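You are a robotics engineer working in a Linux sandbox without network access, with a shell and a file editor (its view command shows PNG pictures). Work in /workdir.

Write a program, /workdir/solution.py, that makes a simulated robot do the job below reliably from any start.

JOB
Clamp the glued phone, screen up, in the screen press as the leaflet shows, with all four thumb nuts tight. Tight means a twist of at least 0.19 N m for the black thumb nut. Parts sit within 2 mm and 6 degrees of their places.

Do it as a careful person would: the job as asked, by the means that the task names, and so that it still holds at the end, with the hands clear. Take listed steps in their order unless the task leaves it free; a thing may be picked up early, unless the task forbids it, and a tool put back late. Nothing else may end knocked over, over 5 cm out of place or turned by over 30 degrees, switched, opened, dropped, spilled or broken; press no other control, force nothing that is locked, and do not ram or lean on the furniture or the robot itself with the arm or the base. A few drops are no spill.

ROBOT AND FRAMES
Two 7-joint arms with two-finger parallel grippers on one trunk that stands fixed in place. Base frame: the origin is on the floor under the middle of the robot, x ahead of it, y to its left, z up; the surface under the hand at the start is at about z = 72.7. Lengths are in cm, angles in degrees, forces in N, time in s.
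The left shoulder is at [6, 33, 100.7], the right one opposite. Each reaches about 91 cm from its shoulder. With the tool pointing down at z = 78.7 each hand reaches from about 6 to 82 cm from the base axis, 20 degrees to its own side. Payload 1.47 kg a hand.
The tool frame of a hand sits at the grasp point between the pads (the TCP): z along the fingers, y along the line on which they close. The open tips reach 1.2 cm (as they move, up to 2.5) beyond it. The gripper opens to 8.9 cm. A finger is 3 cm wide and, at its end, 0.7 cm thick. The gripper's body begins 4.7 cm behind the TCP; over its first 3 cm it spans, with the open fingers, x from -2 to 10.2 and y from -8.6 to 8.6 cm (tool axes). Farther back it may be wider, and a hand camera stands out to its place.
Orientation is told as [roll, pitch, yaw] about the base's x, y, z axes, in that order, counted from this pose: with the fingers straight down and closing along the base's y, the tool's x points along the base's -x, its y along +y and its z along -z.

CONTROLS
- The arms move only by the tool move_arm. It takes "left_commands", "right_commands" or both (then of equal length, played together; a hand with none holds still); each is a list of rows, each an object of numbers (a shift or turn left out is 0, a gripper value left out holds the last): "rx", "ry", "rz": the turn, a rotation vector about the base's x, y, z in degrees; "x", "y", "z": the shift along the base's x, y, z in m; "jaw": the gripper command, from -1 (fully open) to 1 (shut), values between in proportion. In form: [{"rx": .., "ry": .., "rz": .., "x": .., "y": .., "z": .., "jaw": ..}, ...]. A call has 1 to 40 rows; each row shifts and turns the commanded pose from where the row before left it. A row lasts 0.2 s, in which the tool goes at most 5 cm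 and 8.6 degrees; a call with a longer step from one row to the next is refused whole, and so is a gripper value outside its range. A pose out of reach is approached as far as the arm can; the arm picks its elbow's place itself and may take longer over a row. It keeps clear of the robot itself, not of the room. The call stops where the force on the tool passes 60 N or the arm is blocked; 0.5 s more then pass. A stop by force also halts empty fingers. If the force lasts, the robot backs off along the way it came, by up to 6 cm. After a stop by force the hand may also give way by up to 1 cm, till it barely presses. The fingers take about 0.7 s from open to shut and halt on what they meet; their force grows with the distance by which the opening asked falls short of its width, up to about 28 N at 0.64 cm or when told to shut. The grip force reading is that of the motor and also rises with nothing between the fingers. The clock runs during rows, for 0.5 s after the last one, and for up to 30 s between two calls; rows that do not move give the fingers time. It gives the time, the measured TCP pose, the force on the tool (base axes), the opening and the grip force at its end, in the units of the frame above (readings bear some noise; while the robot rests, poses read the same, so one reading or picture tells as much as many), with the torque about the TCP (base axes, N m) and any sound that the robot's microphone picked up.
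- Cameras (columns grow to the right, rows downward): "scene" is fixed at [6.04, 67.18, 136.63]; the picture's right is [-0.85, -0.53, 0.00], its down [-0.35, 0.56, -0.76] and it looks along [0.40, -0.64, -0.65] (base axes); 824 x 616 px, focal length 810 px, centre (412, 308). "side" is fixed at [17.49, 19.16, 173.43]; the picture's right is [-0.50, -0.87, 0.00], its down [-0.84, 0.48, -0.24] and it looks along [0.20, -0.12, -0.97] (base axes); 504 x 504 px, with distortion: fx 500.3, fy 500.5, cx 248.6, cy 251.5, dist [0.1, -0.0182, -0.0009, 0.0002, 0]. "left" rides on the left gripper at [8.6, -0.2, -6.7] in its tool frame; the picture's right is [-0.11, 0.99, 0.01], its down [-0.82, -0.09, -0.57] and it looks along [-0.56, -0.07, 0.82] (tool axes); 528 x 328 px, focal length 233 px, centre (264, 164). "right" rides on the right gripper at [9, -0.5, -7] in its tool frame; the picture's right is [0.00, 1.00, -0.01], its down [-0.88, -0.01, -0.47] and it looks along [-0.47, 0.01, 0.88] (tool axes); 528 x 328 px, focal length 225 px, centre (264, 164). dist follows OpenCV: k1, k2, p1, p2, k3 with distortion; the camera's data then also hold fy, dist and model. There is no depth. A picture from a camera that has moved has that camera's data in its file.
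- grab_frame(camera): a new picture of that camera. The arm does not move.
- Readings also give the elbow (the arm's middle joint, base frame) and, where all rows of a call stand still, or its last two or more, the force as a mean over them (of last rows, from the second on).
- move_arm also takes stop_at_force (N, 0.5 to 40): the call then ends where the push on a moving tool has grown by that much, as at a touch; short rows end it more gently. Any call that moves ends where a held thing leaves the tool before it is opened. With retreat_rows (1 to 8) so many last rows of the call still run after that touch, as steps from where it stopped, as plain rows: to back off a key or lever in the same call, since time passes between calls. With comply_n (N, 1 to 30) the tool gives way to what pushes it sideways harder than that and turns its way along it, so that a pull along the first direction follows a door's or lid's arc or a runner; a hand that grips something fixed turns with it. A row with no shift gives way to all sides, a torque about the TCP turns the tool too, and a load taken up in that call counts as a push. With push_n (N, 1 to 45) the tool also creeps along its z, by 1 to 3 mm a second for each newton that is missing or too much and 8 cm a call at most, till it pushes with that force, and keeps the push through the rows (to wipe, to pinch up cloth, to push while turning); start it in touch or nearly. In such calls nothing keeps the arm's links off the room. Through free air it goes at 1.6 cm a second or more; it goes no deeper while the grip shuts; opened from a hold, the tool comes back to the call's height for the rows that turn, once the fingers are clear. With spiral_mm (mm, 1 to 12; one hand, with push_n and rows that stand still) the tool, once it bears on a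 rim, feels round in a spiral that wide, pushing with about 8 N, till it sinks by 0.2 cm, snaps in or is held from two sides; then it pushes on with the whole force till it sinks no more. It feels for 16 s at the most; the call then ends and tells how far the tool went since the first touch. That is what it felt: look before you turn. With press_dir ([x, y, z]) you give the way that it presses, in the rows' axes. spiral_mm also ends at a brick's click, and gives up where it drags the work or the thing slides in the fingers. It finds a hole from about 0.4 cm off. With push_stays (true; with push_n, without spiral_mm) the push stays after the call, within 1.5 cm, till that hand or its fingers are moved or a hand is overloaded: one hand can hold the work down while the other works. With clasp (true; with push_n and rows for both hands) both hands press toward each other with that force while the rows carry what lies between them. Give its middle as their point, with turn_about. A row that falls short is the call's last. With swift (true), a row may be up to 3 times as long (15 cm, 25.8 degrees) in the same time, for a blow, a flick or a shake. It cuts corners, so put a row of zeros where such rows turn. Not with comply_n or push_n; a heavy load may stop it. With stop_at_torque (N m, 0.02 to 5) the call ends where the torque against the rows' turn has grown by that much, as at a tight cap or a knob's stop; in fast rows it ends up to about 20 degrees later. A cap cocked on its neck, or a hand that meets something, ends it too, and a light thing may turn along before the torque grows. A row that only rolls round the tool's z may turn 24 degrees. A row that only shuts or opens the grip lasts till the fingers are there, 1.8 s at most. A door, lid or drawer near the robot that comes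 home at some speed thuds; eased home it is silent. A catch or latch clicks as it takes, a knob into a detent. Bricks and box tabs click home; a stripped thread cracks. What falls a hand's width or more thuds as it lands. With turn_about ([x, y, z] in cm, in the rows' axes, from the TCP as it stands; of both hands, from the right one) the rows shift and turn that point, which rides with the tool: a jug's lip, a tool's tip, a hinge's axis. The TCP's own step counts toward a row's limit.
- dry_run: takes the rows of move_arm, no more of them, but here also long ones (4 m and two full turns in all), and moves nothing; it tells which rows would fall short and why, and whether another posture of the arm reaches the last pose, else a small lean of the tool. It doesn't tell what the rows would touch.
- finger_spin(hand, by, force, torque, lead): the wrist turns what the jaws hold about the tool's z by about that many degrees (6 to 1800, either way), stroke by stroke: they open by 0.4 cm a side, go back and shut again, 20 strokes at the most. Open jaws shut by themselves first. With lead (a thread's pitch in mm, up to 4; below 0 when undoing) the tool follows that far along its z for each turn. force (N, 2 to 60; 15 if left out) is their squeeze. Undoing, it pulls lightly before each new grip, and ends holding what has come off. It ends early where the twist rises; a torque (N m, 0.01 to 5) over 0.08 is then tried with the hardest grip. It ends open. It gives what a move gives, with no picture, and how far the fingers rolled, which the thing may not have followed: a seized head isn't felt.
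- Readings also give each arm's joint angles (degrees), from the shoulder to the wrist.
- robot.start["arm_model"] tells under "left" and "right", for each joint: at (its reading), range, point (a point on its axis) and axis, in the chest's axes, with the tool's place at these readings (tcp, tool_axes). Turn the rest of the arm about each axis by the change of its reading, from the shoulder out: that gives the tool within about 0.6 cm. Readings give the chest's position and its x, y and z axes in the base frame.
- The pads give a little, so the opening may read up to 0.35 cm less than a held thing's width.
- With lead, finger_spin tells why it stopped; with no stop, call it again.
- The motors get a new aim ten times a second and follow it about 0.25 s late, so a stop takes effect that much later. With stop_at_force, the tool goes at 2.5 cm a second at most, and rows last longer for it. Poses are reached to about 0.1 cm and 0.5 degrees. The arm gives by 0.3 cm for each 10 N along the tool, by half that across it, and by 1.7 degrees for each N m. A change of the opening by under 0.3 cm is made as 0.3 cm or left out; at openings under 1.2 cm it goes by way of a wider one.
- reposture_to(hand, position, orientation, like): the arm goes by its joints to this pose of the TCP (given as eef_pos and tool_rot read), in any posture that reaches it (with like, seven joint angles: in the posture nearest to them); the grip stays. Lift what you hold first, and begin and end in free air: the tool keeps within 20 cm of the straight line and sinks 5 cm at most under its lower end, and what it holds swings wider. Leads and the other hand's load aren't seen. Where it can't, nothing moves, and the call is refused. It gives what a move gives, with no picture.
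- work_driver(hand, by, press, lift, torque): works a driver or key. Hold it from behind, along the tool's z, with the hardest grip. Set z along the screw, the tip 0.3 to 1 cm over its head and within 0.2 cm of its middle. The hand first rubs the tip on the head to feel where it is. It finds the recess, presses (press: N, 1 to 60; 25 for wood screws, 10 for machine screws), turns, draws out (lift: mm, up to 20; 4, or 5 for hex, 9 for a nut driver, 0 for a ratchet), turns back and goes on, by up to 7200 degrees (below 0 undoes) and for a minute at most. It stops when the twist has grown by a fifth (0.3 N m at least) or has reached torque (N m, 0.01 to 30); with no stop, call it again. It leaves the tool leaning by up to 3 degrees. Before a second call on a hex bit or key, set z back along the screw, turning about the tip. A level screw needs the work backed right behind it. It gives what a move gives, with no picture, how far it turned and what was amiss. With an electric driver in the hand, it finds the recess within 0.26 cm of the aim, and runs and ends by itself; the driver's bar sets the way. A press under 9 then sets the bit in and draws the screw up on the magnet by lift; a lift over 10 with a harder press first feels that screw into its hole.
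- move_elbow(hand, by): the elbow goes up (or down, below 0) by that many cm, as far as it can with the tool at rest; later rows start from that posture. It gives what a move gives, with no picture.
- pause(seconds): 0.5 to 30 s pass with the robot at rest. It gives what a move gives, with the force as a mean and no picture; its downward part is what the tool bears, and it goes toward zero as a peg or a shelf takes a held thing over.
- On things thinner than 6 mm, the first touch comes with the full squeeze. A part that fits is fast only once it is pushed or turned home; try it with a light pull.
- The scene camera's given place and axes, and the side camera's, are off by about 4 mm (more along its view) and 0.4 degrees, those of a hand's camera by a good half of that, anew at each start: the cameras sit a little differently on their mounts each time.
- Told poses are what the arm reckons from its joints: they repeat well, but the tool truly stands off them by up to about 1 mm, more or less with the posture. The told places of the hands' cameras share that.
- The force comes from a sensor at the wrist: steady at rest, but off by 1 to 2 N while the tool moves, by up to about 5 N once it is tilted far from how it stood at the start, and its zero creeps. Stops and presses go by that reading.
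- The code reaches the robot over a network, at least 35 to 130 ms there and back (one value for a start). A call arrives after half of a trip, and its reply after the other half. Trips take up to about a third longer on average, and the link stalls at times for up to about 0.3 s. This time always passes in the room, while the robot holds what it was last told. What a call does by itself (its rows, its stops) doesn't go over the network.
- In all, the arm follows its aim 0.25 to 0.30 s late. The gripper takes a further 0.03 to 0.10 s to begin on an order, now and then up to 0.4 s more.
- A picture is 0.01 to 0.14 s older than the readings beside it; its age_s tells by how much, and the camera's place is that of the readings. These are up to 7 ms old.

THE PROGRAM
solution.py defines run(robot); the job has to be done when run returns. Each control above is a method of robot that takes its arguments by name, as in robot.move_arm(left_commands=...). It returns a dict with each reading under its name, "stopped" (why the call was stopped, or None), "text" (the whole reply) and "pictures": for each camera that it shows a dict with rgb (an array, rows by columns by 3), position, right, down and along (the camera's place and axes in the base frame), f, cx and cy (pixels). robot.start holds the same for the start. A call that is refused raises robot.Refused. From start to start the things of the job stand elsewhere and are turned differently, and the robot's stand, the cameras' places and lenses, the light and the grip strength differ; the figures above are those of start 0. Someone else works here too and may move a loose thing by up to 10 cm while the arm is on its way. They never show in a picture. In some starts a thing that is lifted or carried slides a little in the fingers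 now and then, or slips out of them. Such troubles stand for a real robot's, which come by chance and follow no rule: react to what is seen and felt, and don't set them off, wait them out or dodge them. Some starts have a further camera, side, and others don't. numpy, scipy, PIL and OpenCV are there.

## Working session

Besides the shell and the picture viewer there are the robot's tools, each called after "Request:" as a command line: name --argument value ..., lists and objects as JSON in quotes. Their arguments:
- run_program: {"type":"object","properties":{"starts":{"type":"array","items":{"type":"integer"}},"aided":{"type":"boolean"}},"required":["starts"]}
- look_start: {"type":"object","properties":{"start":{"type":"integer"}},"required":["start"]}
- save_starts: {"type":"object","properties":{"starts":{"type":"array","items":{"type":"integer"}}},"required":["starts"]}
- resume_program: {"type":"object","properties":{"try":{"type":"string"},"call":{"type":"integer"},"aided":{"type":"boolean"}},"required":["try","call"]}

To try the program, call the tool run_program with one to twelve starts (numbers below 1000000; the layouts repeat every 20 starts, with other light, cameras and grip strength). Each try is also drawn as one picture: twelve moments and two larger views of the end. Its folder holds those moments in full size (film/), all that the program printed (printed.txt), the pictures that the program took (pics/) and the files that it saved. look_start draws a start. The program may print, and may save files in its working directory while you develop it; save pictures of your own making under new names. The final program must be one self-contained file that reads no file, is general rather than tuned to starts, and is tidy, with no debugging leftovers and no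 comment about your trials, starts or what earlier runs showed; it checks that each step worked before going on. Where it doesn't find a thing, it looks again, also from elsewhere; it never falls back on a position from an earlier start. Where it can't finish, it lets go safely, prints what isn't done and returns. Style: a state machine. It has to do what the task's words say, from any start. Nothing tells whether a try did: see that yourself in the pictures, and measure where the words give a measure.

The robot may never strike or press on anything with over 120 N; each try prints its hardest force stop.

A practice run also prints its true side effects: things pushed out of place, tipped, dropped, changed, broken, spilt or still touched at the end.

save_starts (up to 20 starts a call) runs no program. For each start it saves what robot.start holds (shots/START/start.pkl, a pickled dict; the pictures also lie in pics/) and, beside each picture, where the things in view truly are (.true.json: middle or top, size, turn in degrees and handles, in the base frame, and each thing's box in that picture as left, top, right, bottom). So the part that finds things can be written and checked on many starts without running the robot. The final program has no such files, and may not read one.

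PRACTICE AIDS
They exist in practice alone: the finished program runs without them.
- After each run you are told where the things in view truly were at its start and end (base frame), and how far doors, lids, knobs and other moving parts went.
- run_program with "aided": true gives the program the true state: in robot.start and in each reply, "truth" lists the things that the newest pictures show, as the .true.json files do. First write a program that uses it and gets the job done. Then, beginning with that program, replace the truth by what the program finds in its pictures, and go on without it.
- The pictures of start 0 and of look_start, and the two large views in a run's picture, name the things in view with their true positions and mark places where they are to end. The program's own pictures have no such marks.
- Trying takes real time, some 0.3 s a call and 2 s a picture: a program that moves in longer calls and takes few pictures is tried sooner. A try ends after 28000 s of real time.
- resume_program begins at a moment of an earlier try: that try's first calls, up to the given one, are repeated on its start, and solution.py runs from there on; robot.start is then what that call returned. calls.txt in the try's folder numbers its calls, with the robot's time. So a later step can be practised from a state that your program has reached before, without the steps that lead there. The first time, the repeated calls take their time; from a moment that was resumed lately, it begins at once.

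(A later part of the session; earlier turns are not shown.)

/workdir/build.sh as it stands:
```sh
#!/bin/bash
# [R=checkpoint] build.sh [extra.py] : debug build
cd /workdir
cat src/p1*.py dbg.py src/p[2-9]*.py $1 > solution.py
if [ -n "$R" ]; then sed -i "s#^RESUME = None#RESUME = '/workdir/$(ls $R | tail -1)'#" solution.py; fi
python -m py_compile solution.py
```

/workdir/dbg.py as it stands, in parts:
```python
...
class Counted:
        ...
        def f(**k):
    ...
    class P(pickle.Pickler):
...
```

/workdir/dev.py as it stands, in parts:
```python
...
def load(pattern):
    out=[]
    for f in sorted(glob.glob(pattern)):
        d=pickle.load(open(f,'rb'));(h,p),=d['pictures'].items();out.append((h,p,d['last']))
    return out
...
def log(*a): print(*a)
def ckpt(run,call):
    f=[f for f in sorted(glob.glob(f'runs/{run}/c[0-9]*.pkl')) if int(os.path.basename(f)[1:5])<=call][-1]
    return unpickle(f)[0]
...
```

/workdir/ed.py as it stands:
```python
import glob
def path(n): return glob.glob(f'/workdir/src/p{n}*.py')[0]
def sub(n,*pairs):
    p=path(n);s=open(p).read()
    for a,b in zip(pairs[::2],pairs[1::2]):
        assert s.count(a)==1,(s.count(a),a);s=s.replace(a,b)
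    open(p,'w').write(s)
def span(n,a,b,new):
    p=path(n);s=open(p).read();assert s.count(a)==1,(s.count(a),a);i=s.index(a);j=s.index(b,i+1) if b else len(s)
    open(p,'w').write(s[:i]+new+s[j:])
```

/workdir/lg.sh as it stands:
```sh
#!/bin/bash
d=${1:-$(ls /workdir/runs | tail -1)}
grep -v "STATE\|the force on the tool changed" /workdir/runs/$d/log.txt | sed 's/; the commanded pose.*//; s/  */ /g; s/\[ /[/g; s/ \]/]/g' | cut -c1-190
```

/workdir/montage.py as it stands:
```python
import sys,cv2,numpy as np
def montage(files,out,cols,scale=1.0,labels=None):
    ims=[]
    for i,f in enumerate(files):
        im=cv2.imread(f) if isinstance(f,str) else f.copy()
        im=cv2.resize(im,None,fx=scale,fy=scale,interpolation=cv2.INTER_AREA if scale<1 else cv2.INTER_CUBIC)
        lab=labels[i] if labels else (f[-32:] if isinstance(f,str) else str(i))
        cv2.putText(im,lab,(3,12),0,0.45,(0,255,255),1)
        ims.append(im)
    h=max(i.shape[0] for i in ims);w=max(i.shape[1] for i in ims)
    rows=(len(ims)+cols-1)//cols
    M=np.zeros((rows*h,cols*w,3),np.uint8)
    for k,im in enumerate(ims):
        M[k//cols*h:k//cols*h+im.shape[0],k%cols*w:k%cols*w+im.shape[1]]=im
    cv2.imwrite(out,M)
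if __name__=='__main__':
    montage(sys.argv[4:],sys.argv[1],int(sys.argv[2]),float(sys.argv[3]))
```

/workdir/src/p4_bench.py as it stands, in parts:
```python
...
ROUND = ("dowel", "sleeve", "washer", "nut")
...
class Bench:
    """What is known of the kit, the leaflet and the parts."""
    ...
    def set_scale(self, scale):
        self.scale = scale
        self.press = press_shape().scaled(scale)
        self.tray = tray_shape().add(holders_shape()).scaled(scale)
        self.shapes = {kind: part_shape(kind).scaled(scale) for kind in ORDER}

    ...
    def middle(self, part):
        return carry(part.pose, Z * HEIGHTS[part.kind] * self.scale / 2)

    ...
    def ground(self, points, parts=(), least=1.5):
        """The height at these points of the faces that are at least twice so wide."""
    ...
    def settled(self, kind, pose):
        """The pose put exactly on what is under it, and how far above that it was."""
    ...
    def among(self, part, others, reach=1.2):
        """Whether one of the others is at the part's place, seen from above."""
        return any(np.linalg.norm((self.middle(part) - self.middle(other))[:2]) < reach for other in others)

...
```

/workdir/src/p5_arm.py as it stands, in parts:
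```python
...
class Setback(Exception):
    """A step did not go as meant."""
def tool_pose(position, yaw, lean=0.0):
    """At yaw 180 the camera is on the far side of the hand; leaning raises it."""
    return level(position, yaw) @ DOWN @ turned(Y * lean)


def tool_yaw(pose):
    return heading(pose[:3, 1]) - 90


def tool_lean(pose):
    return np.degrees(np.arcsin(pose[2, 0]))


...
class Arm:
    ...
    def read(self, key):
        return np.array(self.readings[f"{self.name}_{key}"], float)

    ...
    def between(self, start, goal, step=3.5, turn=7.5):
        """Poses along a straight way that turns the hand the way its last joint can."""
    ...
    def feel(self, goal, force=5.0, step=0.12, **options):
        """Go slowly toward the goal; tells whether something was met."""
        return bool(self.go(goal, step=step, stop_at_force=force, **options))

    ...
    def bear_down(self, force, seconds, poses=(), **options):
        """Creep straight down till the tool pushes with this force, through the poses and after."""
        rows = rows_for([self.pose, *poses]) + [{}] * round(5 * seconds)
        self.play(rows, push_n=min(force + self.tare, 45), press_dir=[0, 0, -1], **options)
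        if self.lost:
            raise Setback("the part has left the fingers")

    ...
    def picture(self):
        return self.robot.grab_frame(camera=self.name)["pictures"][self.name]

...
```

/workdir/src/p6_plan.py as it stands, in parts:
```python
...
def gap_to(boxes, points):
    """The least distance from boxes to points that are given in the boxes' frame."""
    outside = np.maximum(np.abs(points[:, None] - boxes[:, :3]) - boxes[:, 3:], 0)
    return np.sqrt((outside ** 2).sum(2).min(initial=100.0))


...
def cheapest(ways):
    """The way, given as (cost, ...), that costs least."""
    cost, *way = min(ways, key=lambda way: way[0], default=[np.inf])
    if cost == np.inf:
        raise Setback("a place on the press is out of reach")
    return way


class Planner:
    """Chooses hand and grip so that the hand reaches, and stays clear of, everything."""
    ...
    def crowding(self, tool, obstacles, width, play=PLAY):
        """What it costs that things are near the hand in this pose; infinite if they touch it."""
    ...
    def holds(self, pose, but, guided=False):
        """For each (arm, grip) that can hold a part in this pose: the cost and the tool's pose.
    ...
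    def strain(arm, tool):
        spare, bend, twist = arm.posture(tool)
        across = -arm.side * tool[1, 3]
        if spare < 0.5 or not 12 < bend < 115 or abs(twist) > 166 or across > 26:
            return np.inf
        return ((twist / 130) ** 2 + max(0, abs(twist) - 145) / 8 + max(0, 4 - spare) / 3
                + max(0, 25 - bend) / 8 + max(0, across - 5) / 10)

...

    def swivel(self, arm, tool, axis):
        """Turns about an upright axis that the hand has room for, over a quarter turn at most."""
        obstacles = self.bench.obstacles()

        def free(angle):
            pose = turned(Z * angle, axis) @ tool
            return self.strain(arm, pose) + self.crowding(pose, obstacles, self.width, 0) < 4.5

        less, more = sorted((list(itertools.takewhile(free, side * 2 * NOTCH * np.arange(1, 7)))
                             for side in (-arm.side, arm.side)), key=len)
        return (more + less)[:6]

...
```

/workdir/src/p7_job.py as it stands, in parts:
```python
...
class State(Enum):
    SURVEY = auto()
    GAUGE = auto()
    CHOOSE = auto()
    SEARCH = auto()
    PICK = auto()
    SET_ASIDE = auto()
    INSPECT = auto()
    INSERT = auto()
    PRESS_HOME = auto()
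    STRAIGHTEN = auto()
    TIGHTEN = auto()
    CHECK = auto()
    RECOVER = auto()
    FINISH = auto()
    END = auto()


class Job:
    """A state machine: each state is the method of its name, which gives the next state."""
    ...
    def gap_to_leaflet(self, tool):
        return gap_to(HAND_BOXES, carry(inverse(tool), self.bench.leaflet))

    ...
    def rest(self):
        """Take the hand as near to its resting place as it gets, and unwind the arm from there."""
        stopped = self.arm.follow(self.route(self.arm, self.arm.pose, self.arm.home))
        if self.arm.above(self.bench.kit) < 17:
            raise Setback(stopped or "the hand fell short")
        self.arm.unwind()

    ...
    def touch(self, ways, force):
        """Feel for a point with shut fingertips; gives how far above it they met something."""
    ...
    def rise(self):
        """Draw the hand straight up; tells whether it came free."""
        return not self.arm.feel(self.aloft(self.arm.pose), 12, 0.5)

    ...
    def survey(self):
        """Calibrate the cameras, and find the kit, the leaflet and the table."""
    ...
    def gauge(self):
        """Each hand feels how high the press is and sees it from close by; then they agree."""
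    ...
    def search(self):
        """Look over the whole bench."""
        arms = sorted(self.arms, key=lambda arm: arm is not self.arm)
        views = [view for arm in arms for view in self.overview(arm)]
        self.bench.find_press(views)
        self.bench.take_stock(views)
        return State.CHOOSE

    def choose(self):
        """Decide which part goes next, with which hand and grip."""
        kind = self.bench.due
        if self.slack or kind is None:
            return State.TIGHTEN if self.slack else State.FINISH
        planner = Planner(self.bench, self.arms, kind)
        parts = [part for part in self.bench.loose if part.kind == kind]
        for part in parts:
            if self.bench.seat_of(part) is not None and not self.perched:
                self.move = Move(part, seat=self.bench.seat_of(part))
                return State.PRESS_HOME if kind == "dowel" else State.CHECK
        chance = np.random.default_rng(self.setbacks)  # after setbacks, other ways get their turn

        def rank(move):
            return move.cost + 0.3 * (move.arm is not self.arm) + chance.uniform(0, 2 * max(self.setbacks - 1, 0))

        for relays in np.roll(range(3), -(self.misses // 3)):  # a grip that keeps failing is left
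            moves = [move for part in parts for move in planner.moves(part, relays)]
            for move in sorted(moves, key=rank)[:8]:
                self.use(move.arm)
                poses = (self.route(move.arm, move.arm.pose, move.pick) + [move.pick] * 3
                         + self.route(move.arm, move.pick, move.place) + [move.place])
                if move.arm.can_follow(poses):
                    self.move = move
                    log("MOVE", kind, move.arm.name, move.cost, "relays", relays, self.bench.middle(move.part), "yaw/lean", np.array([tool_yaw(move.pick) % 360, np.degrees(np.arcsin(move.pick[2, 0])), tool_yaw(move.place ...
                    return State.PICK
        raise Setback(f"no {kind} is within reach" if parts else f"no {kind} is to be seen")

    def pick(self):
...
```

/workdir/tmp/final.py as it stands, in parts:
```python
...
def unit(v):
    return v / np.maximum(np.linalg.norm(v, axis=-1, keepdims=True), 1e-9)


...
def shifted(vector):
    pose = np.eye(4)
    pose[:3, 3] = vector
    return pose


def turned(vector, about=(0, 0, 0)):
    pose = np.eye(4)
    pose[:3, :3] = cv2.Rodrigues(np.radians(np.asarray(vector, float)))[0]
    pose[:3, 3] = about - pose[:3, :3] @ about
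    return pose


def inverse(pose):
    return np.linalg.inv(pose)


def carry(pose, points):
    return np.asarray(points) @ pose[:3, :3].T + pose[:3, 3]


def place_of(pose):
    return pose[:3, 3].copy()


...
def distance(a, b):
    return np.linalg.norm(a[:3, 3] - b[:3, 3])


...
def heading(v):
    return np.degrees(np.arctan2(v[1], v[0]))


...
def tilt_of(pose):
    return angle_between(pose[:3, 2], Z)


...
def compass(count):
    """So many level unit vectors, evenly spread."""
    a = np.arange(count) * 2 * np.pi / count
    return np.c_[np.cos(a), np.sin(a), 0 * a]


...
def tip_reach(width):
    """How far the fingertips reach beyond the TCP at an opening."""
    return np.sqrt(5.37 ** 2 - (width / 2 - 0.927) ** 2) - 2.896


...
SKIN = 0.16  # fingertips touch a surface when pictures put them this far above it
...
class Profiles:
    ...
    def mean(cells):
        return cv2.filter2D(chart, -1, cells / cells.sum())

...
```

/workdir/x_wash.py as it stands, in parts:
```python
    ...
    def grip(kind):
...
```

```bash
kill -- -$(cat /tmp/bash_jobs.1000/2b798c68baef/pid); cd /workdir; for i in $(seq 57); do grep -q '^160 \[' tmp/t76.out && break; sleep 10; done; cat tmp/t76.out
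```

```text
59 59,2,-11 rel 1 [('dowel', 13.0, -6.0, 90, -106, 0, 20)]
99 57,-4,0 rel 0 [('dowel', 13.0, -9.0, 90, -81, 0, 20)]
```

```bash
cd /workdir; for i in $(seq 57); do grep -q '^160 \[' tmp/t76.out && break; sleep 10; done; cat tmp/t76.out
```

```text
59 59,2,-11 rel 1 [('dowel', 13.0, -6.0, 90, -106, 0, 20)]
99 57,-4,0 rel 0 [('dowel', 13.0, -9.0, 90, -81, 0, 20)]
160 [83 52 17  4  3  1] 2 2170.26459813118
```

```bash
cd /workdir; for d in runs/03[5-9]_* runs/04[01367]_* runs/051_*; do [ -f $d/log.txt ] || continue; awk -v d=$(basename $d) -v end="$(tail -1 $d/printed.txt | cut -c1-30)" '/MOVE/{k=$3} /SETBACK.*left the/{s=s" "k$1} END{if (s!="" || end!~/clamped/) print d, s, "|", end}' $d/log.txt; done; ls -d runs/03[5-9]_* runs/04[01367]_* runs/051_* | wc -l; df -h /workdir | tail -1; OMP_NUM_THREADS=1 timeout 560 python t48.py | cut -c1-600
```

```text
035_start4  | 
036_start100  | Not done: 1 x pad to fit, 4 x 
036_start101  | Not done: 1 x pad to fit, 4 x 
036_start102  | Not done: 2 x dowel to fit, 1 
036_start103  | Not done: 1 x pad to fit, 4 x 
036_start104  | Not done: 1 x dowel to fit, 1 
036_start106  | Not done: 1 x dowel to fit, 1 
036_start109  washer[578] | The phone is clamped.
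036_start117  | Not done: 1 x dowel to fit, 1 
036_start118  | Not done: 1 x nut to fit.
037_start100  | 
038_start18  | 21 300 -20:[-14  55  84]NO 0:[
039_start100  | 
039_start101  | 
039_start102  | insert: the dowel did not find
039_start103  | 
039_start104  | 
039_start105  | insert: the hand fell short
039_start106  | 
039_start108  | 
039_start109  | 
039_start114  | 
039_start117  | 
039_start119  | Not done: 2 x dowel to fit, 1 
040_start100  | 
040_start102  | 
040_start104  | 
040_start106  | 
040_start109  | 
040_start114  | 
040_start117  | 
040_start119  | 
041_start120  | Not done: 1 x washer to fit, 4
041_start121  phone[194] | The phone is clamped.
041_start124  washer[401] | Not done: 1 x washer to fit, 4
041_start125  | finish: the hand fell short
041_start138  | Not done: 1 x nut to fit.
041_start139  | Not done: 1 x sleeve to fit, 1
043_start141  phone[263] | Not done: 1 x washer to fit, 4
043_start144  | Not done: 1 x washer to fit, 4
043_start148  | Not done: 1 x washer to fit, 4
043_start149  | Not done: 1 x nut to fit.
043_start150  nut[871] | The phone is clamped.
043_start152  | Not done: 1 x nut to fit.
043_start153  mould[256] | Not done: 1 x mould to fit, 1 
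043_start154  | Not done: 1 x nut to fit.
043_start158  | Not done: 1 x washer to fit, 4
043_start159  | Not done: the press was not fo
046_start163  mould[144] sleeve[271] | Not done: 2 x nut to fit.
046_start173  phone[182] | The phone is clamped.
047_start163  sleeve[551] | The phone is clamped.
047_start200  phone[194] | The phone is clamped.
047_start214  washer[570] | Not done: 1 x washer to fit, 4
047_start215  mould[154] | The phone is clamped.
051_start228  phone[224] | The phone is clamped.
95
/dev/vda        252G   22G   60G  27% /
```

```bash
cd /workdir; cat > t82.py <<'EOF'
# fallen parts at random places, also resting against things: is there any grip?
from dev import *
import multiprocessing as mp
upright=lambda k,s:np.eye(4)
def case(a):
    r,kind,how,seed=a;rng=np.random.default_rng(seed)
    F=[l for l in open(f'runs/{r}/log.txt') if f'MOVE {kind}' in l];f=F[rng.integers(len(F))];job=ckpt(r,int(f[1:].split(']')[0]));B=job.bench;B.set_scale(B.scale)
    part=job.move.part
    obstacles, cloud = B.obstacles(part), B.shapes[kind].cloud
    box = np.r_[B.shapes[kind].middle, np.ptp(cloud, axis=0) / 2][None]
    def at(x,y,yaw):
        pose=B.at(x,y,0)@turned(Z*yaw);pose[2,3]=floor=B.ground(place_of(pose)[None],B.fitted)[0]
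        pose=pose@globals()[how](kind,B.scale)
        return pose,floor,gap_to(box,carry(inverse(pose),obstacles[obstacles[:,2]>floor+.05]))>.05
    while 1:
        x,y=(rng.uniform(-16,12),rng.uniform(-30,8)*(-1 if kind=='sleeve' else 1)) if seed%2 else (rng.uniform(-11,14),rng.uniform(-9,9))
        yaw=rng.uniform(0,360);pose,floor,ok=at(x,y,yaw)
        if ok:break
    if how=='lying' and kind!='nut':   # it rolls
        for _ in range(int(rng.exponential(20))):
            x2,y2=x-.2*np.sin(np.radians(yaw)),y+.2*np.cos(np.radians(yaw));p2,f2,ok=at(x2,y2,yaw)
            if f2>floor+.05 or (not ok and f2>floor-.05):break
            x,y=x2,y2
            if ok:pose,floor=p2,f2
    part.pose=pose
    return job,part
def one(a):
    job,part=case(a);B=job.bench;P=Planner(B,job.arms,part.kind)
    return a,*carry(inverse(B.kit),B.middle(part)).round(1).tolist(),round(heading((inverse(B.kit)@part.pose)[:3,2])),len(P.holds(part.pose,part))
K=[('nut','overturned'),('nut','lying'),('washer','lying'),('nut','upright'),('washer','upright'),('sleeve','lying'),('sleeve','upright'),('dowel','lying')]
if __name__=='__main__':
    cv2.setNumThreads(1)
    J=[(os.path.basename(d),k,h,n*100+i) for n,d in enumerate(sorted(glob.glob('runs/051_*'))) for k,h in K for i in range(8)]
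    R=mp.Pool(2).map(one,J,1);pickle.dump([x[0] for x in R if not x[-1]],open('tmp/stuck.pkl','wb'))
    for k,h in K:
        Q=[x for x in R if x[0][1:3]==(k,h)];print(k,h,len(Q),sum(x[-1]==0 for x in Q),[(x[0][0][-3:],)+x[1:5] for x in Q if not x[-1]][:8])
EOF
OMP_NUM_THREADS=1 OPENBLAS_NUM_THREADS=1 timeout 570 python t82.py
```

```text
nut overturned 96 2 [('228', -1.3, -0.7, 3.3, 27), ('233', -1.4, -1.2, 3.4, -127)]
nut lying 96 1 [('221', 14.0, 2.4, -0.7, -117)]
washer lying 96 9 [('224', 3.0, -7.3, -0.3, 64), ('224', -5.5, 7.1, -0.3, 116), ('227', 3.2, 7.4, -0.3, 137), ('227', -10.0, -3.2, -0.3, -43), ('228', 9.5, 1.7, -0.3, 148), ('230', -3.2, -7.2, -0.3, -80), ('233', -0.8, -7.4, -0.3, 42), ('234', 3.5, -7.1, -0.3, -35)]
nut upright 96 2 [('228', -1.3, -0.7, 3.3, 0), ('233', -1.4, -1.2, 3.4, 0)]
washer upright 96 9 [('223', 13.6, 1.8, -1.9, 0), ('225', 3.3, -12.7, -1.1, 0), ('225', -3.4, -6.2, 0.2, 0), ('227', 0.9, -11.5, -1.1, 0), ('228', -1.3, -0.7, 2.7, 0), ('234', 4.8, -19.8, -1.1, 0), ('239', -13.8, 1.0, -1.1, 0), ('239', 4.8, -7.7, -1.1, 0)]
sleeve lying 96 14 [('223', 13.6, 1.8, -1.3, -76), ('223', -10.2, -7.1, -0.5, 167), ('224', -4.3, 7.7, -0.5, 116), ('225', -0.7, -3.9, 0.8, -51), ('227', 3.5, 7.7, -0.5, 137), ('227', -10.2, 3.7, -0.5, -43), ('228', 9.8, 2.2, -0.5, 148), ('230', -2.9, 4.1, 0.8, -51)]
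sleeve upright 96 1 [('224', 5.7, -8.6, -0.4, 0)]
dowel lying 96 30 [('221', -6.0, 9.4, -1.0, 33), ('221', 1.2, 9.8, -1.0, 29), ('223', -10.3, -7.3, -1.0, 167), ('224', 4.5, -5.5, 0.4, -170), ('224', -11.1, -5.1, -1.0, 21), ('224', 16.0, -4.0, -1.7, -55), ('227', 3.5, 7.7, -1.0, 137), ('227', 9.8, -5.1, -1.0, 113)]
```

```bash
cd /workdir; cp -r src src_bak10; cat > e58.py <<'EOF'
from ed import *
sub(6,'''    def swivel(self, arm, tool, axis):''','''    def drags(self, part, busy):
        """Ways to slide a round part to where it can be gripped: (cost, arm, the tool's pose, shift)."""
        bench, shape = self.bench, self.bench.shapes[self.kind]
        cloud, obstacles = bench.cloud(part), bench.obstacles(part)
        touches = self.touches(cloud[cloud[:, 2] > cloud[:, 2].max() - 0.15].mean(0), busy)
        higher = obstacles[obstacles[:, 2] > cloud[:, 2].min() + 0.2] * [1, 1, 0]
        axis = unit(part.pose[:3, 2] * [1, 1, 0])  # across this, one that is on its side would roll
        for direction in (axis, -axis) if 30 < tilt_of(part.pose) < 150 else compass(8):
            for way in np.outer(np.arange(1, 12), direction):
                touches = [(cost, arm, tool) for cost, arm, tool in touches
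                           if self.crowding(shifted(way) @ tool, obstacles, 0, 0) < np.inf]
                end, gap = bench.settled(self.kind, shifted(way) @ part.pose)
                room = np.linalg.norm(higher - carry(end, shape.middle) * [1, 1, 0], axis=1).min()
                if not touches or gap < -0.3 or room < 0.4 * self.width:
                    break
                ease = min((cost + grip.cost for (_, grip), (cost, _) in self.holds(end, part).items()),
                           default=np.inf)
                for cost, arm, tool in touches:
                    yield cost + ease + abs(np.linalg.norm(way) - 3) / 2, arm, tool, way

    def swivel(self, arm, tool, axis):''')
EOF
python e58.py; cat > t83.py <<'EOF'
from t82 import *
def two(a):
    job,part=case(a);B=job.bench;P=Planner(B,job.arms,part.kind);t=time.time()
    D=sorted(P.drags(part,job.arm),key=lambda w:w[0]);ok=bool(D) and D[0][0]<np.inf
    c=B.cloud(part);nt=len(P.touches(c[c[:, 2] > c[:, 2].max() - 0.15].mean(0),job.arm))
    return a,*carry(inverse(B.kit),B.middle(part)).round(1).tolist(),round(heading((inverse(B.kit)@part.pose)[:3,2])),nt,len(D),round(time.time()-t),ok
if __name__=='__main__':
    cv2.setNumThreads(1)
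    R=mp.Pool(2).map(two,pickle.load(open('tmp/stuck.pkl','rb')),1)
    for k,h in K:
        Q=[x for x in R if x[0][1:3]==(k,h)];print(k,h,len(Q),sum(x[-1] for x in Q),max(x[-2] for x in Q),[(x[0][0][-3:],)+x[1:7] for x in Q if not x[-1]][:8])
EOF
OMP_NUM_THREADS=1 OPENBLAS_NUM_THREADS=1 timeout 570 python t83.py; cat x_wash.py | head -40; cat t22.py
```

```text
nut overturned 2 0 0 [('228', -1.3, -0.7, 3.3, 27, 27, 0), ('233', -1.4, -1.2, 3.4, -127, 47, 0)]
nut lying 1 0 0 [('221', 14.0, 2.4, -0.7, -117, 0, 0)]
washer lying 9 5 2 [('224', 3.0, -7.3, -0.3, 64, 1, 0), ('224', -5.5, 7.1, -0.3, 116, 0, 0), ('233', -0.8, -7.4, -0.3, 42, 18, 0), ('239', 3.0, -6.9, -0.3, 63, 1, 0)]
nut upright 2 0 0 [('228', -1.3, -0.7, 3.3, 0, 27, 0), ('233', -1.4, -1.2, 3.4, 0, 47, 0)]
washer upright 9 2 5 [('223', 13.6, 1.8, -1.9, 0, 6, 0), ('225', 3.3, -12.7, -1.1, 0, 1, 0), ('225', -3.4, -6.2, 0.2, 0, 0, 0), ('228', -1.3, -0.7, 2.7, 0, 4, 0), ('234', 4.8, -19.8, -1.1, 0, 19, 0), ('239', -13.8, 1.0, -1.1, 0, 13, 0), ('239', 4.8, -7.7, -1.1, 0, 2, 0)]
sleeve lying 14 14 2 []
sleeve upright 1 1 2 []
dowel lying 30 15 2 [('221', -6.0, 9.4, -1.0, 33, 43, 0), ('223', -10.3, -7.3, -1.0, 167, 46, 0), ('224', 4.5, -5.5, 0.4, -170, 0, 0), ('224', 16.0, -4.0, -1.7, -55, 0, 0), ('227', 3.5, 7.7, -1.0, 137, 14, 0), ('227', -10.3, -3.5, -1.0, -43, 49, 0), ('228', 9.8, 2.2, -0.9, 148, 50, 0), ('228', -5.3, 7.2, -0.9, -137, 4, 0)]


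def run(robot):
    robot = Counted(robot)
    job, state = restore(robot)
    def grip(kind):
        arm = job.arm; T = arm.pose; w = WIDTHS[kind] * job.bench.scale
        def test(n, P):
            arm.go(P, step=0.4)
            arm.set_width(w - 0.8); a = arm.width - w; g = arm.read("grip_force"); f = arm.read("force")
            arm.play([{}] * 5)
            log(n, place_of(inverse(T) @ arm.pose), round(a, 3), round(arm.width - w, 3), g, f)
            arm.set_width(w + 0.9)
        for dz in (-0.45, -0.3, -0.2, -0.1, 0, 0.1, 0.2, 0.3):
            test(f"dz {dz}", shifted(Z * dz) @ T)
        for dz in (0, -0.35):
            for a in (7, 14, 21, 28, 35):
                test(f"yaw {a} dz {dz}", shifted(Z * dz) @ T @ turned(Z * a))
            for dx in (-0.8, -0.4, -0.2, 0.2, 0.4, 0.8):
                test(f"dx {dx} dz {dz}", shifted(Z * dz) @ T @ shifted(X * dx))
        raise SystemExit
    job.grip = grip
    try: job.pick()
    except SystemExit: pass
from dev import *
def views(r,b):
    job=ckpt(r,b);F=[int(f[-8:-4]) for f in sorted(glob.glob(f'runs/{r}/v*.pkl'))]
    a=max(int(os.path.basename(f)[1:5]) for f in glob.glob(f'runs/{r}/c*SEARCH.pkl') if int(os.path.basename(f)[1:5])<b)
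    return job,[viewat(job,r,c) for c in F if a<c<=b]
CASES=[('034_start1',942,'nut',[62.6,-39.55,75.28]),('034_start12',416,'sleeve',[42.58,27.18,73.62]),('034_start13',49,'washer',[40.01,-29.21,75.16]),('034_start19',236,'pad',[65.91,18.65,73.74]),('034_start9',49,'dowel',[38.48,-15.4,73.42]),('034_start4',585,'washer',[62.4,-23.6,73.85]),('034_start7',150,'plate',[45.3,-27.46,74.79]),('034_start7',131,'sleeve',[31.4,39.6,74.58])]
if __name__=='__main__':
  ims=[];L=[]
  for r,b,k,c in CASES:
    job,V=views(r,b);B=job.bench;c=np.array(c)
    W=sorted([v for v in V if (np.abs(v.project(c[None])[0]-v.centre)<v.centre).all()],key=lambda v:np.linalg.norm(place_of(v.pose)-c))
    g=Part(k,level(c-Z*HEIGHTS[k]/2*B.scale,yaw_of(B.kit)));m=B.measure(g,B.blind(k,V))
    print(r,k,len(V),len(W),[bool(v.sees(c[None])[0]) for v in W],m.detail,m.quality,B.middle(m))
    for v in (W+W[:1]*3)[:3]: ims.append(zoom(v,[],c,half=30 if k in ROUND else 100,k=4 if k in ROUND else 1.2));L.append(r[9:]+k)
  montage(ims,'tmp/m.png',6,1.0,L)
```

```bash
cd /workdir; cat > t84.py <<'EOF'
from t22 import *
r='047_start214';job=ckpt(r,594);B=job.bench
L=carry(inverse(B.kit),B.leaflet);print('leaflet',L.min(0),L.max(0))
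p=[p for p in B.loose if p.kind=='washer'][0];print(carry(inverse(B.kit),B.middle(p)),(inverse(B.kit)@p.pose)[:3,2],p.quality,B.settled('washer',p.pose)[1])
P=Planner(B,job.arms,'washer');c=B.cloud(p);top=c[c[:, 2] > c[:, 2].max() - 0.15].mean(0);print(top,np.linalg.norm(B.leaflet-top,axis=1).min())
T=P.touches(top,job.arm);print([(round(c,1),a.name,round(tool_yaw(t)),round(tool_lean(t))) for c,a,t in T])
D=sorted(P.drags(p,job.arm),key=lambda w:w[0]);print(len(D),[(round(d[0],1),d[3]) for d in D[:4]])
for a in job.arms:
  for lean in (0,10,20,30,45,55):
    t=tool_pose(top,180,lean)@shifted([min(lean/14,1.4),0,-tip_reach(0)-SKIN]);print(a.name,lean,round(P.strain(a,t),1),round(P.crowding(t,B.obstacles(p),0,0),1),round(job.gap_to_leaflet(t),1),end='; ')
ob=B.obstacles(p)
for x in (11,12,13,14,15,16):
    q=B.at(x,carry(inverse(B.kit),B.middle(p))[1],0);q=B.settled('washer',q)[0];print(x,len(P.holds(q,p)),end='; ')
EOF
OMP_NUM_THREADS=1 python t84.py
```

```text
leaflet [ 13.79 -15.26  -1.87] [34.59 26.86 23.67]
[15.88  2.68 -1.29] [-0.55  0.12  0.83] 0.8454266323397804 0.0
[81.02 -0.88 74.9 ] 0.4430362271819182
[]
0 []
left 0 inf inf 0.0; left 10 inf inf 0.0; left 20 inf inf 0.0; left 30 inf inf 1.3; left 45 1.4 inf 4.4; left 55 1.3 inf 5.4; right 0 inf inf 0.0; right 10 inf inf 0.0; right 20 inf inf 0.0; right 30 inf inf 1.3; right 45 1.4 inf 4.4; right 55 1.4 inf 5.4; 11 4; 12 5; 13 12; 14 6; 15 1; 16 0; 
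```

```bash
cd /workdir; cat > e59.py <<'EOF'
from ed import *
sub(7,'''    SEARCH = auto()
    PICK = auto()''','''    SEARCH = auto()
    DRAG = auto()
    PICK = auto()''',
'''        raise Setback(f"no {kind} is within reach" if parts else f"no {kind} is to be seen")
''','''        if parts and kind in ROUND and self.setbacks % 2:
            return State.DRAG
        raise Setback(f"no {kind} is within reach" if parts else f"no {kind} is to be seen")

    def drag(self):
        """Slide a part that leaves the fingers no room, under their tips, to where there is some."""
        kind = self.bench.due
        planner = Planner(self.bench, self.arms, kind)
        arm, tool, way = cheapest(way for part in self.bench.loose if part.kind == kind
                                  for way in planner.drags(part, self.arm))
        log("DRAG", arm.name, place_of(tool), tool_yaw(tool), tool_lean(tool), way)  #DBG
        if abs(self.touch([(0, arm, tool)], 4)) > 0.3:
            raise Setback(f"the {kind} is not felt where it was seen")
        log("drag force", arm.read("force")); arm.picture()  #DBG
        arm.feel(shifted(way) @ arm.pose, 8, 0.3)
        log("drag force", arm.read("force"), place_of(arm.pose) - place_of(tool)); arm.picture()  #DBG
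        self.rise()
        self.setbacks += 1
        return State.SEARCH
''')
sub(6,'''raise Setback("a place on the press is out of reach")''','''raise Setback("no hand gets to the place")''')
EOF
python e59.py; cat > x_drag.py <<'EOF'


# test only: the parts can't be gripped where they lie; each is dragged once
def run(robot):
    robot = Counted(robot)
    job = Job(robot); job.survey(); job.gauge(); job.search()
    B = job.bench
    _holds = Planner.holds
    todo = [p for p in B.loose if p.kind in ROUND and tilt_of(p.pose) > 45]
    todo += [max((p for p in B.loose if p.kind == k), key=lambda p: -p.pose[2, 3]) for k in ("sleeve", "nut")]
    for part in todo:
        Bench.due = part.kind
        old = part.pose.copy()
        Planner.holds = lambda s, pose, but, guided=False: {} if distance(pose, old) < 4.5 else _holds(s, pose, but, guided)
        _drags = Planner.drags
        Planner.drags = lambda s, p, busy: _drags(s, p, busy) if B.among(p, [part]) else []
        log("PART", part.kind, B.middle(part), part.pose[:3, 2])
        try:
            job.drag()
        except Setback as e:
            log("SETBACK", e); job.rise()
        Planner.drags = _drags
        job.setbacks = 0
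        job.search()
        new = min((p for p in B.loose if p.kind == part.kind), key=lambda p: distance(p.pose, old))
        log("NOW", B.middle(new) - B.middle(part), new.pose[:3, 2])
    job.rest()
EOF
./build.sh x_drag.py
```

```text
(no output)
```

Request:
run_program --starts '[225,228,229,233]'

```text
start 225: the program ran to its end; ended at 369 s after 148 calls; force stops 0; side effects: none; picture: runs/053_start225/film.png
truly, at the start (base frame, cm): brass dowel middle [73.6, -16.8, 72.5], turned 77.0 degrees; brass dowel middle [49.9, -7.8, 74.2], turned 165.0 degrees; blue mould middle [65.2, -4.9, 74.1], turned 73.0 degrees; glued phone middle [65.5, 4.0, 74.1], turned 88.0 degrees; foam pad middle [67.8, 12.1, 74.0], turned -103.0 degrees; clear pressure plate middle [60.5, -41.0, 74.8], turned 143.0 degrees; red stop sleeve middle [54.6, 4.0, 73.8], turned 102.0 degrees; white washer middle [50.5, -24.5, 73.9], turned -106.0 degrees; red stop sleeve middle [47.5, 12.3, 73.1], turned -72.0 degrees; white washer middle [49.2, -30.2, 73.9], turned 74.0 degrees; red stop sleeve middle [41.2, -14.8, 73.1], turned -43.0 degrees; white washer middle [47.8, -35.9, 73.9], turned -83.0 degrees; red stop sleeve middle [50.2, 20.8, 73.1], turned 96.0 degrees; white washer middle [46.5, -41.6, 73.9], turned 69.0 degrees; black thumb nut middle [60.7, -27.7, 73.6], turned 8.0 degrees; black thumb nut middle [37.2, -47.9, 72.9], turned 73.0 degrees
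truly, at the end (base frame, cm): brass dowel middle [73.6, -16.8, 72.5], turned 77.0 degrees; brass dowel middle [49.9, -7.8, 74.2], turned 165.0 degrees; blue mould middle [65.2, -4.9, 74.1], turned 73.0 degrees; glued phone middle [65.5, 4.0, 74.1], turned 88.0 degrees; foam pad middle [67.8, 12.1, 74.0], turned -103.0 degrees; clear pressure plate middle [60.5, -41.0, 74.8], turned 143.0 degrees; red stop sleeve middle [54.6, 4.0, 73.8], turned 102.0 degrees; white washer middle [50.5, -24.5, 73.9], turned -106.0 degrees; red stop sleeve middle [47.3, 12.3, 73.1], turned -72.0 degrees; white washer middle [49.2, -30.2, 73.9], turned 74.0 degrees; red stop sleeve middle [41.2, -14.8, 73.1], turned -43.0 degrees; white washer middle [47.8, -35.9, 73.9], turned -83.0 degrees; red stop sleeve middle [50.2, 20.8, 73.1], turned 96.0 degrees; white washer middle [46.5, -41.6, 73.9], turned 69.0 degrees; black thumb nut middle [60.7, -27.7, 73.6], turned 8.0 degrees; black thumb nut middle [37.2, -47.9, 72.9], turned 73.0 degrees

start 228: the program ran to its end; ended at 387 s after 152 calls; force stops 0; side effects: none; picture: runs/053_start228/film.png
truly, at the start (base frame, cm): brass dowel middle [37.1, 14.5, 75.7], turned 151.0 degrees; brass dowel middle [32.9, -51.6, 74.1], turned 168.0 degrees; blue mould middle [52.3, -6.2, 75.6], turned 69.0 degrees; glued phone middle [54.0, 1.7, 75.6], turned 74.0 degrees; foam pad middle [53.8, 10.7, 75.5], turned -95.0 degrees; clear pressure plate middle [53.6, -41.6, 76.4], turned 143.0 degrees; red stop sleeve middle [35.3, 18.6, 74.6], turned 69.0 degrees; white washer middle [41.9, -27.8, 75.4], turned 83.0 degrees; red stop sleeve middle [57.4, 17.1, 74.6], turned -140.0 degrees; white washer middle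 [41.3, -33.6, 75.4], turned 88.0 degrees; red stop sleeve middle [43.4, 7.3, 75.4], turned 73.0 degrees; white washer middle [40.8, -39.4, 75.4], turned -92.0 degrees; red stop sleeve middle [33.7, 5.9, 74.6], turned 123.0 degrees; white washer middle [40.4, -45.2, 75.4], turned 67.0 degrees; black thumb nut middle [36.4, -31.9, 75.3], turned 130.0 degrees; black thumb nut middle [29.1, -46.8, 74.4], turned 112.0 degrees
truly, at the end (base frame, cm): brass dowel middle [37.1, 14.5, 75.7], turned 151.0 degrees; brass dowel middle [32.9, -51.7, 74.1], turned 169.0 degrees; blue mould middle [52.3, -6.2, 75.6], turned 69.0 degrees; glued phone middle [54.0, 1.7, 75.6], turned 74.0 degrees; foam pad middle [53.8, 10.7, 75.5], turned -95.0 degrees; clear pressure plate middle [53.6, -41.6, 76.4], turned 143.0 degrees; red stop sleeve middle [35.3, 18.6, 74.6], turned 69.0 degrees; white washer middle [41.9, -27.8, 75.4], turned 83.0 degrees; red stop sleeve middle [57.4, 17.1, 74.6], turned -140.0 degrees; white washer middle [41.3, -33.6, 75.4], turned 88.0 degrees; red stop sleeve middle [43.4, 7.3, 75.4], turned 73.0 degrees; white washer middle [40.8, -39.4, 75.4], turned -92.0 degrees; red stop sleeve middle [33.7, 5.8, 74.6], turned 122.0 degrees; white washer middle [40.4, -45.2, 75.4], turned 67.0 degrees; black thumb nut middle [36.4, -31.9, 75.3], turned 130.0 degrees; black thumb nut middle [29.1, -46.8, 74.4], turned 112.0 degrees

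start 229: the program ran to its end; ended at 357 s after 143 calls; force stops 0; side effects: none; picture: runs/053_start229/film.png
truly, at the start (base frame, cm): brass dowel middle [38.3, -15.1, 74.2], turned -18.0 degrees; brass dowel middle [31.9, 6.7, 73.4], turned -29.0 degrees; blue mould middle [51.2, 10.2, 74.0], turned 102.0 degrees; glued phone middle [51.4, 18.6, 74.0], turned 104.0 degrees; foam pad middle [48.3, 25.9, 73.9], turned -80.0 degrees; clear pressure plate middle [57.8, -17.9, 75.1], turned 25.0 degrees; red stop sleeve middle [61.0, 22.1, 72.9], turned 100.0 degrees; white washer middle [46.8, -14.0, 73.8], turned -65.0 degrees; red stop sleeve middle [62.3, 14.1, 73.1], turned 29.0 degrees; white washer middle [47.8, -19.7, 73.8], turned 97.0 degrees; red stop sleeve middle [41.7, 14.1, 73.8], turned 100.0 degrees; white washer middle [48.9, -25.4, 73.8], turned -65.0 degrees; red stop sleeve middle [32.8, 1.4, 73.1], turned -117.0 degrees; white washer middle [49.9, -31.0, 73.8], turned 108.0 degrees; black thumb nut middle [42.6, -29.1, 73.6], turned -70.0 degrees; black thumb nut middle [56.0, -32.8, 73.6], turned -98.0 degrees
truly, at the end (base frame, cm): brass dowel middle [38.3, -15.1, 74.2], turned -18.0 degrees; brass dowel middle [31.9, 6.7, 73.4], turned -29.0 degrees; blue mould middle [51.2, 10.2, 74.0], turned 102.0 degrees; glued phone middle [51.4, 18.6, 74.0], turned 104.0 degrees; foam pad middle [48.3, 25.9, 73.9], turned -80.0 degrees; clear pressure plate middle [57.8, -17.9, 75.1], turned 25.0 degrees; red stop sleeve middle [61.1, 22.1, 72.9], turned 99.0 degrees; white washer middle [46.8, -14.0, 73.8], turned -65.0 degrees; red stop sleeve middle [62.3, 14.1, 73.1], turned 29.0 degrees; white washer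 middle [47.8, -19.7, 73.8], turned 97.0 degrees; red stop sleeve middle [41.7, 14.1, 73.8], turned 100.0 degrees; white washer middle [48.9, -25.4, 73.8], turned -65.0 degrees; red stop sleeve middle [32.8, 1.4, 73.1], turned -117.0 degrees; white washer middle [49.9, -31.0, 73.8], turned 108.0 degrees; black thumb nut middle [42.6, -29.1, 73.6], turned -70.0 degrees; black thumb nut middle [56.0, -32.8, 73.6], turned -98.0 degrees

start 233: the program ran to its end; ended at 354 s after 144 calls; force stops 0; side effects: none; picture: runs/053_start233/film.png
truly, at the start (base frame, cm): brass dowel middle [38.6, -8.7, 75.6], turned -147.0 degrees; brass dowel middle [34.6, -41.7, 74.8], turned 166.0 degrees; blue mould middle [52.7, 3.6, 75.4], turned 77.0 degrees; glued phone middle [53.6, 12.9, 75.4], turned -113.0 degrees; foam pad middle [56.0, 22.5, 75.3], turned -98.0 degrees; clear pressure plate middle [49.4, -35.0, 76.1], turned 110.0 degrees; red stop sleeve middle [66.0, -7.3, 74.3], turned 74.0 degrees; white washer middle [41.5, -17.0, 75.2], turned -117.0 degrees; red stop sleeve middle [43.5, 23.4, 75.2], turned 73.0 degrees; white washer middle [40.7, -23.0, 75.2], turned 60.0 degrees; red stop sleeve middle [39.4, 16.2, 75.2], turned -155.0 degrees; white washer middle [39.9, -29.2, 75.2], turned 83.0 degrees; red stop sleeve middle [34.6, 9.4, 74.4], turned 126.0 degrees; white washer middle [38.9, -35.2, 75.2], turned -107.0 degrees; black thumb nut middle [51.2, -17.6, 75.0], turned 115.0 degrees; black thumb nut middle [29.8, -35.1, 75.0], turned -99.0 degrees
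truly, at the end (base frame, cm): brass dowel middle [38.6, -8.7, 75.6], turned -147.0 degrees; brass dowel middle [34.6, -41.7, 74.8], turned 166.0 degrees; blue mould middle [52.7, 3.6, 75.4], turned 77.0 degrees; glued phone middle [53.6, 12.9, 75.4], turned -113.0 degrees; foam pad middle [56.0, 22.5, 75.3], turned -98.0 degrees; clear pressure plate middle [49.4, -35.0, 76.1], turned 110.0 degrees; red stop sleeve middle [66.0, -7.3, 74.3], turned 74.0 degrees; white washer middle [41.5, -17.0, 75.2], turned -117.0 degrees; red stop sleeve middle [43.5, 23.4, 75.2], turned 73.0 degrees; white washer middle [40.7, -23.0, 75.2], turned 60.0 degrees; red stop sleeve middle [39.4, 16.2, 75.2], turned -155.0 degrees; white washer middle [39.9, -29.2, 75.2], turned 83.0 degrees; red stop sleeve middle [34.5, 9.2, 74.4], turned 126.0 degrees; white washer middle [38.9, -35.2, 75.2], turned -107.0 degrees; black thumb nut middle [51.2, -17.6, 75.0], turned 115.0 degrees; black thumb nut middle [29.8, -35.1, 75.0], turned -99.0 degrees
```

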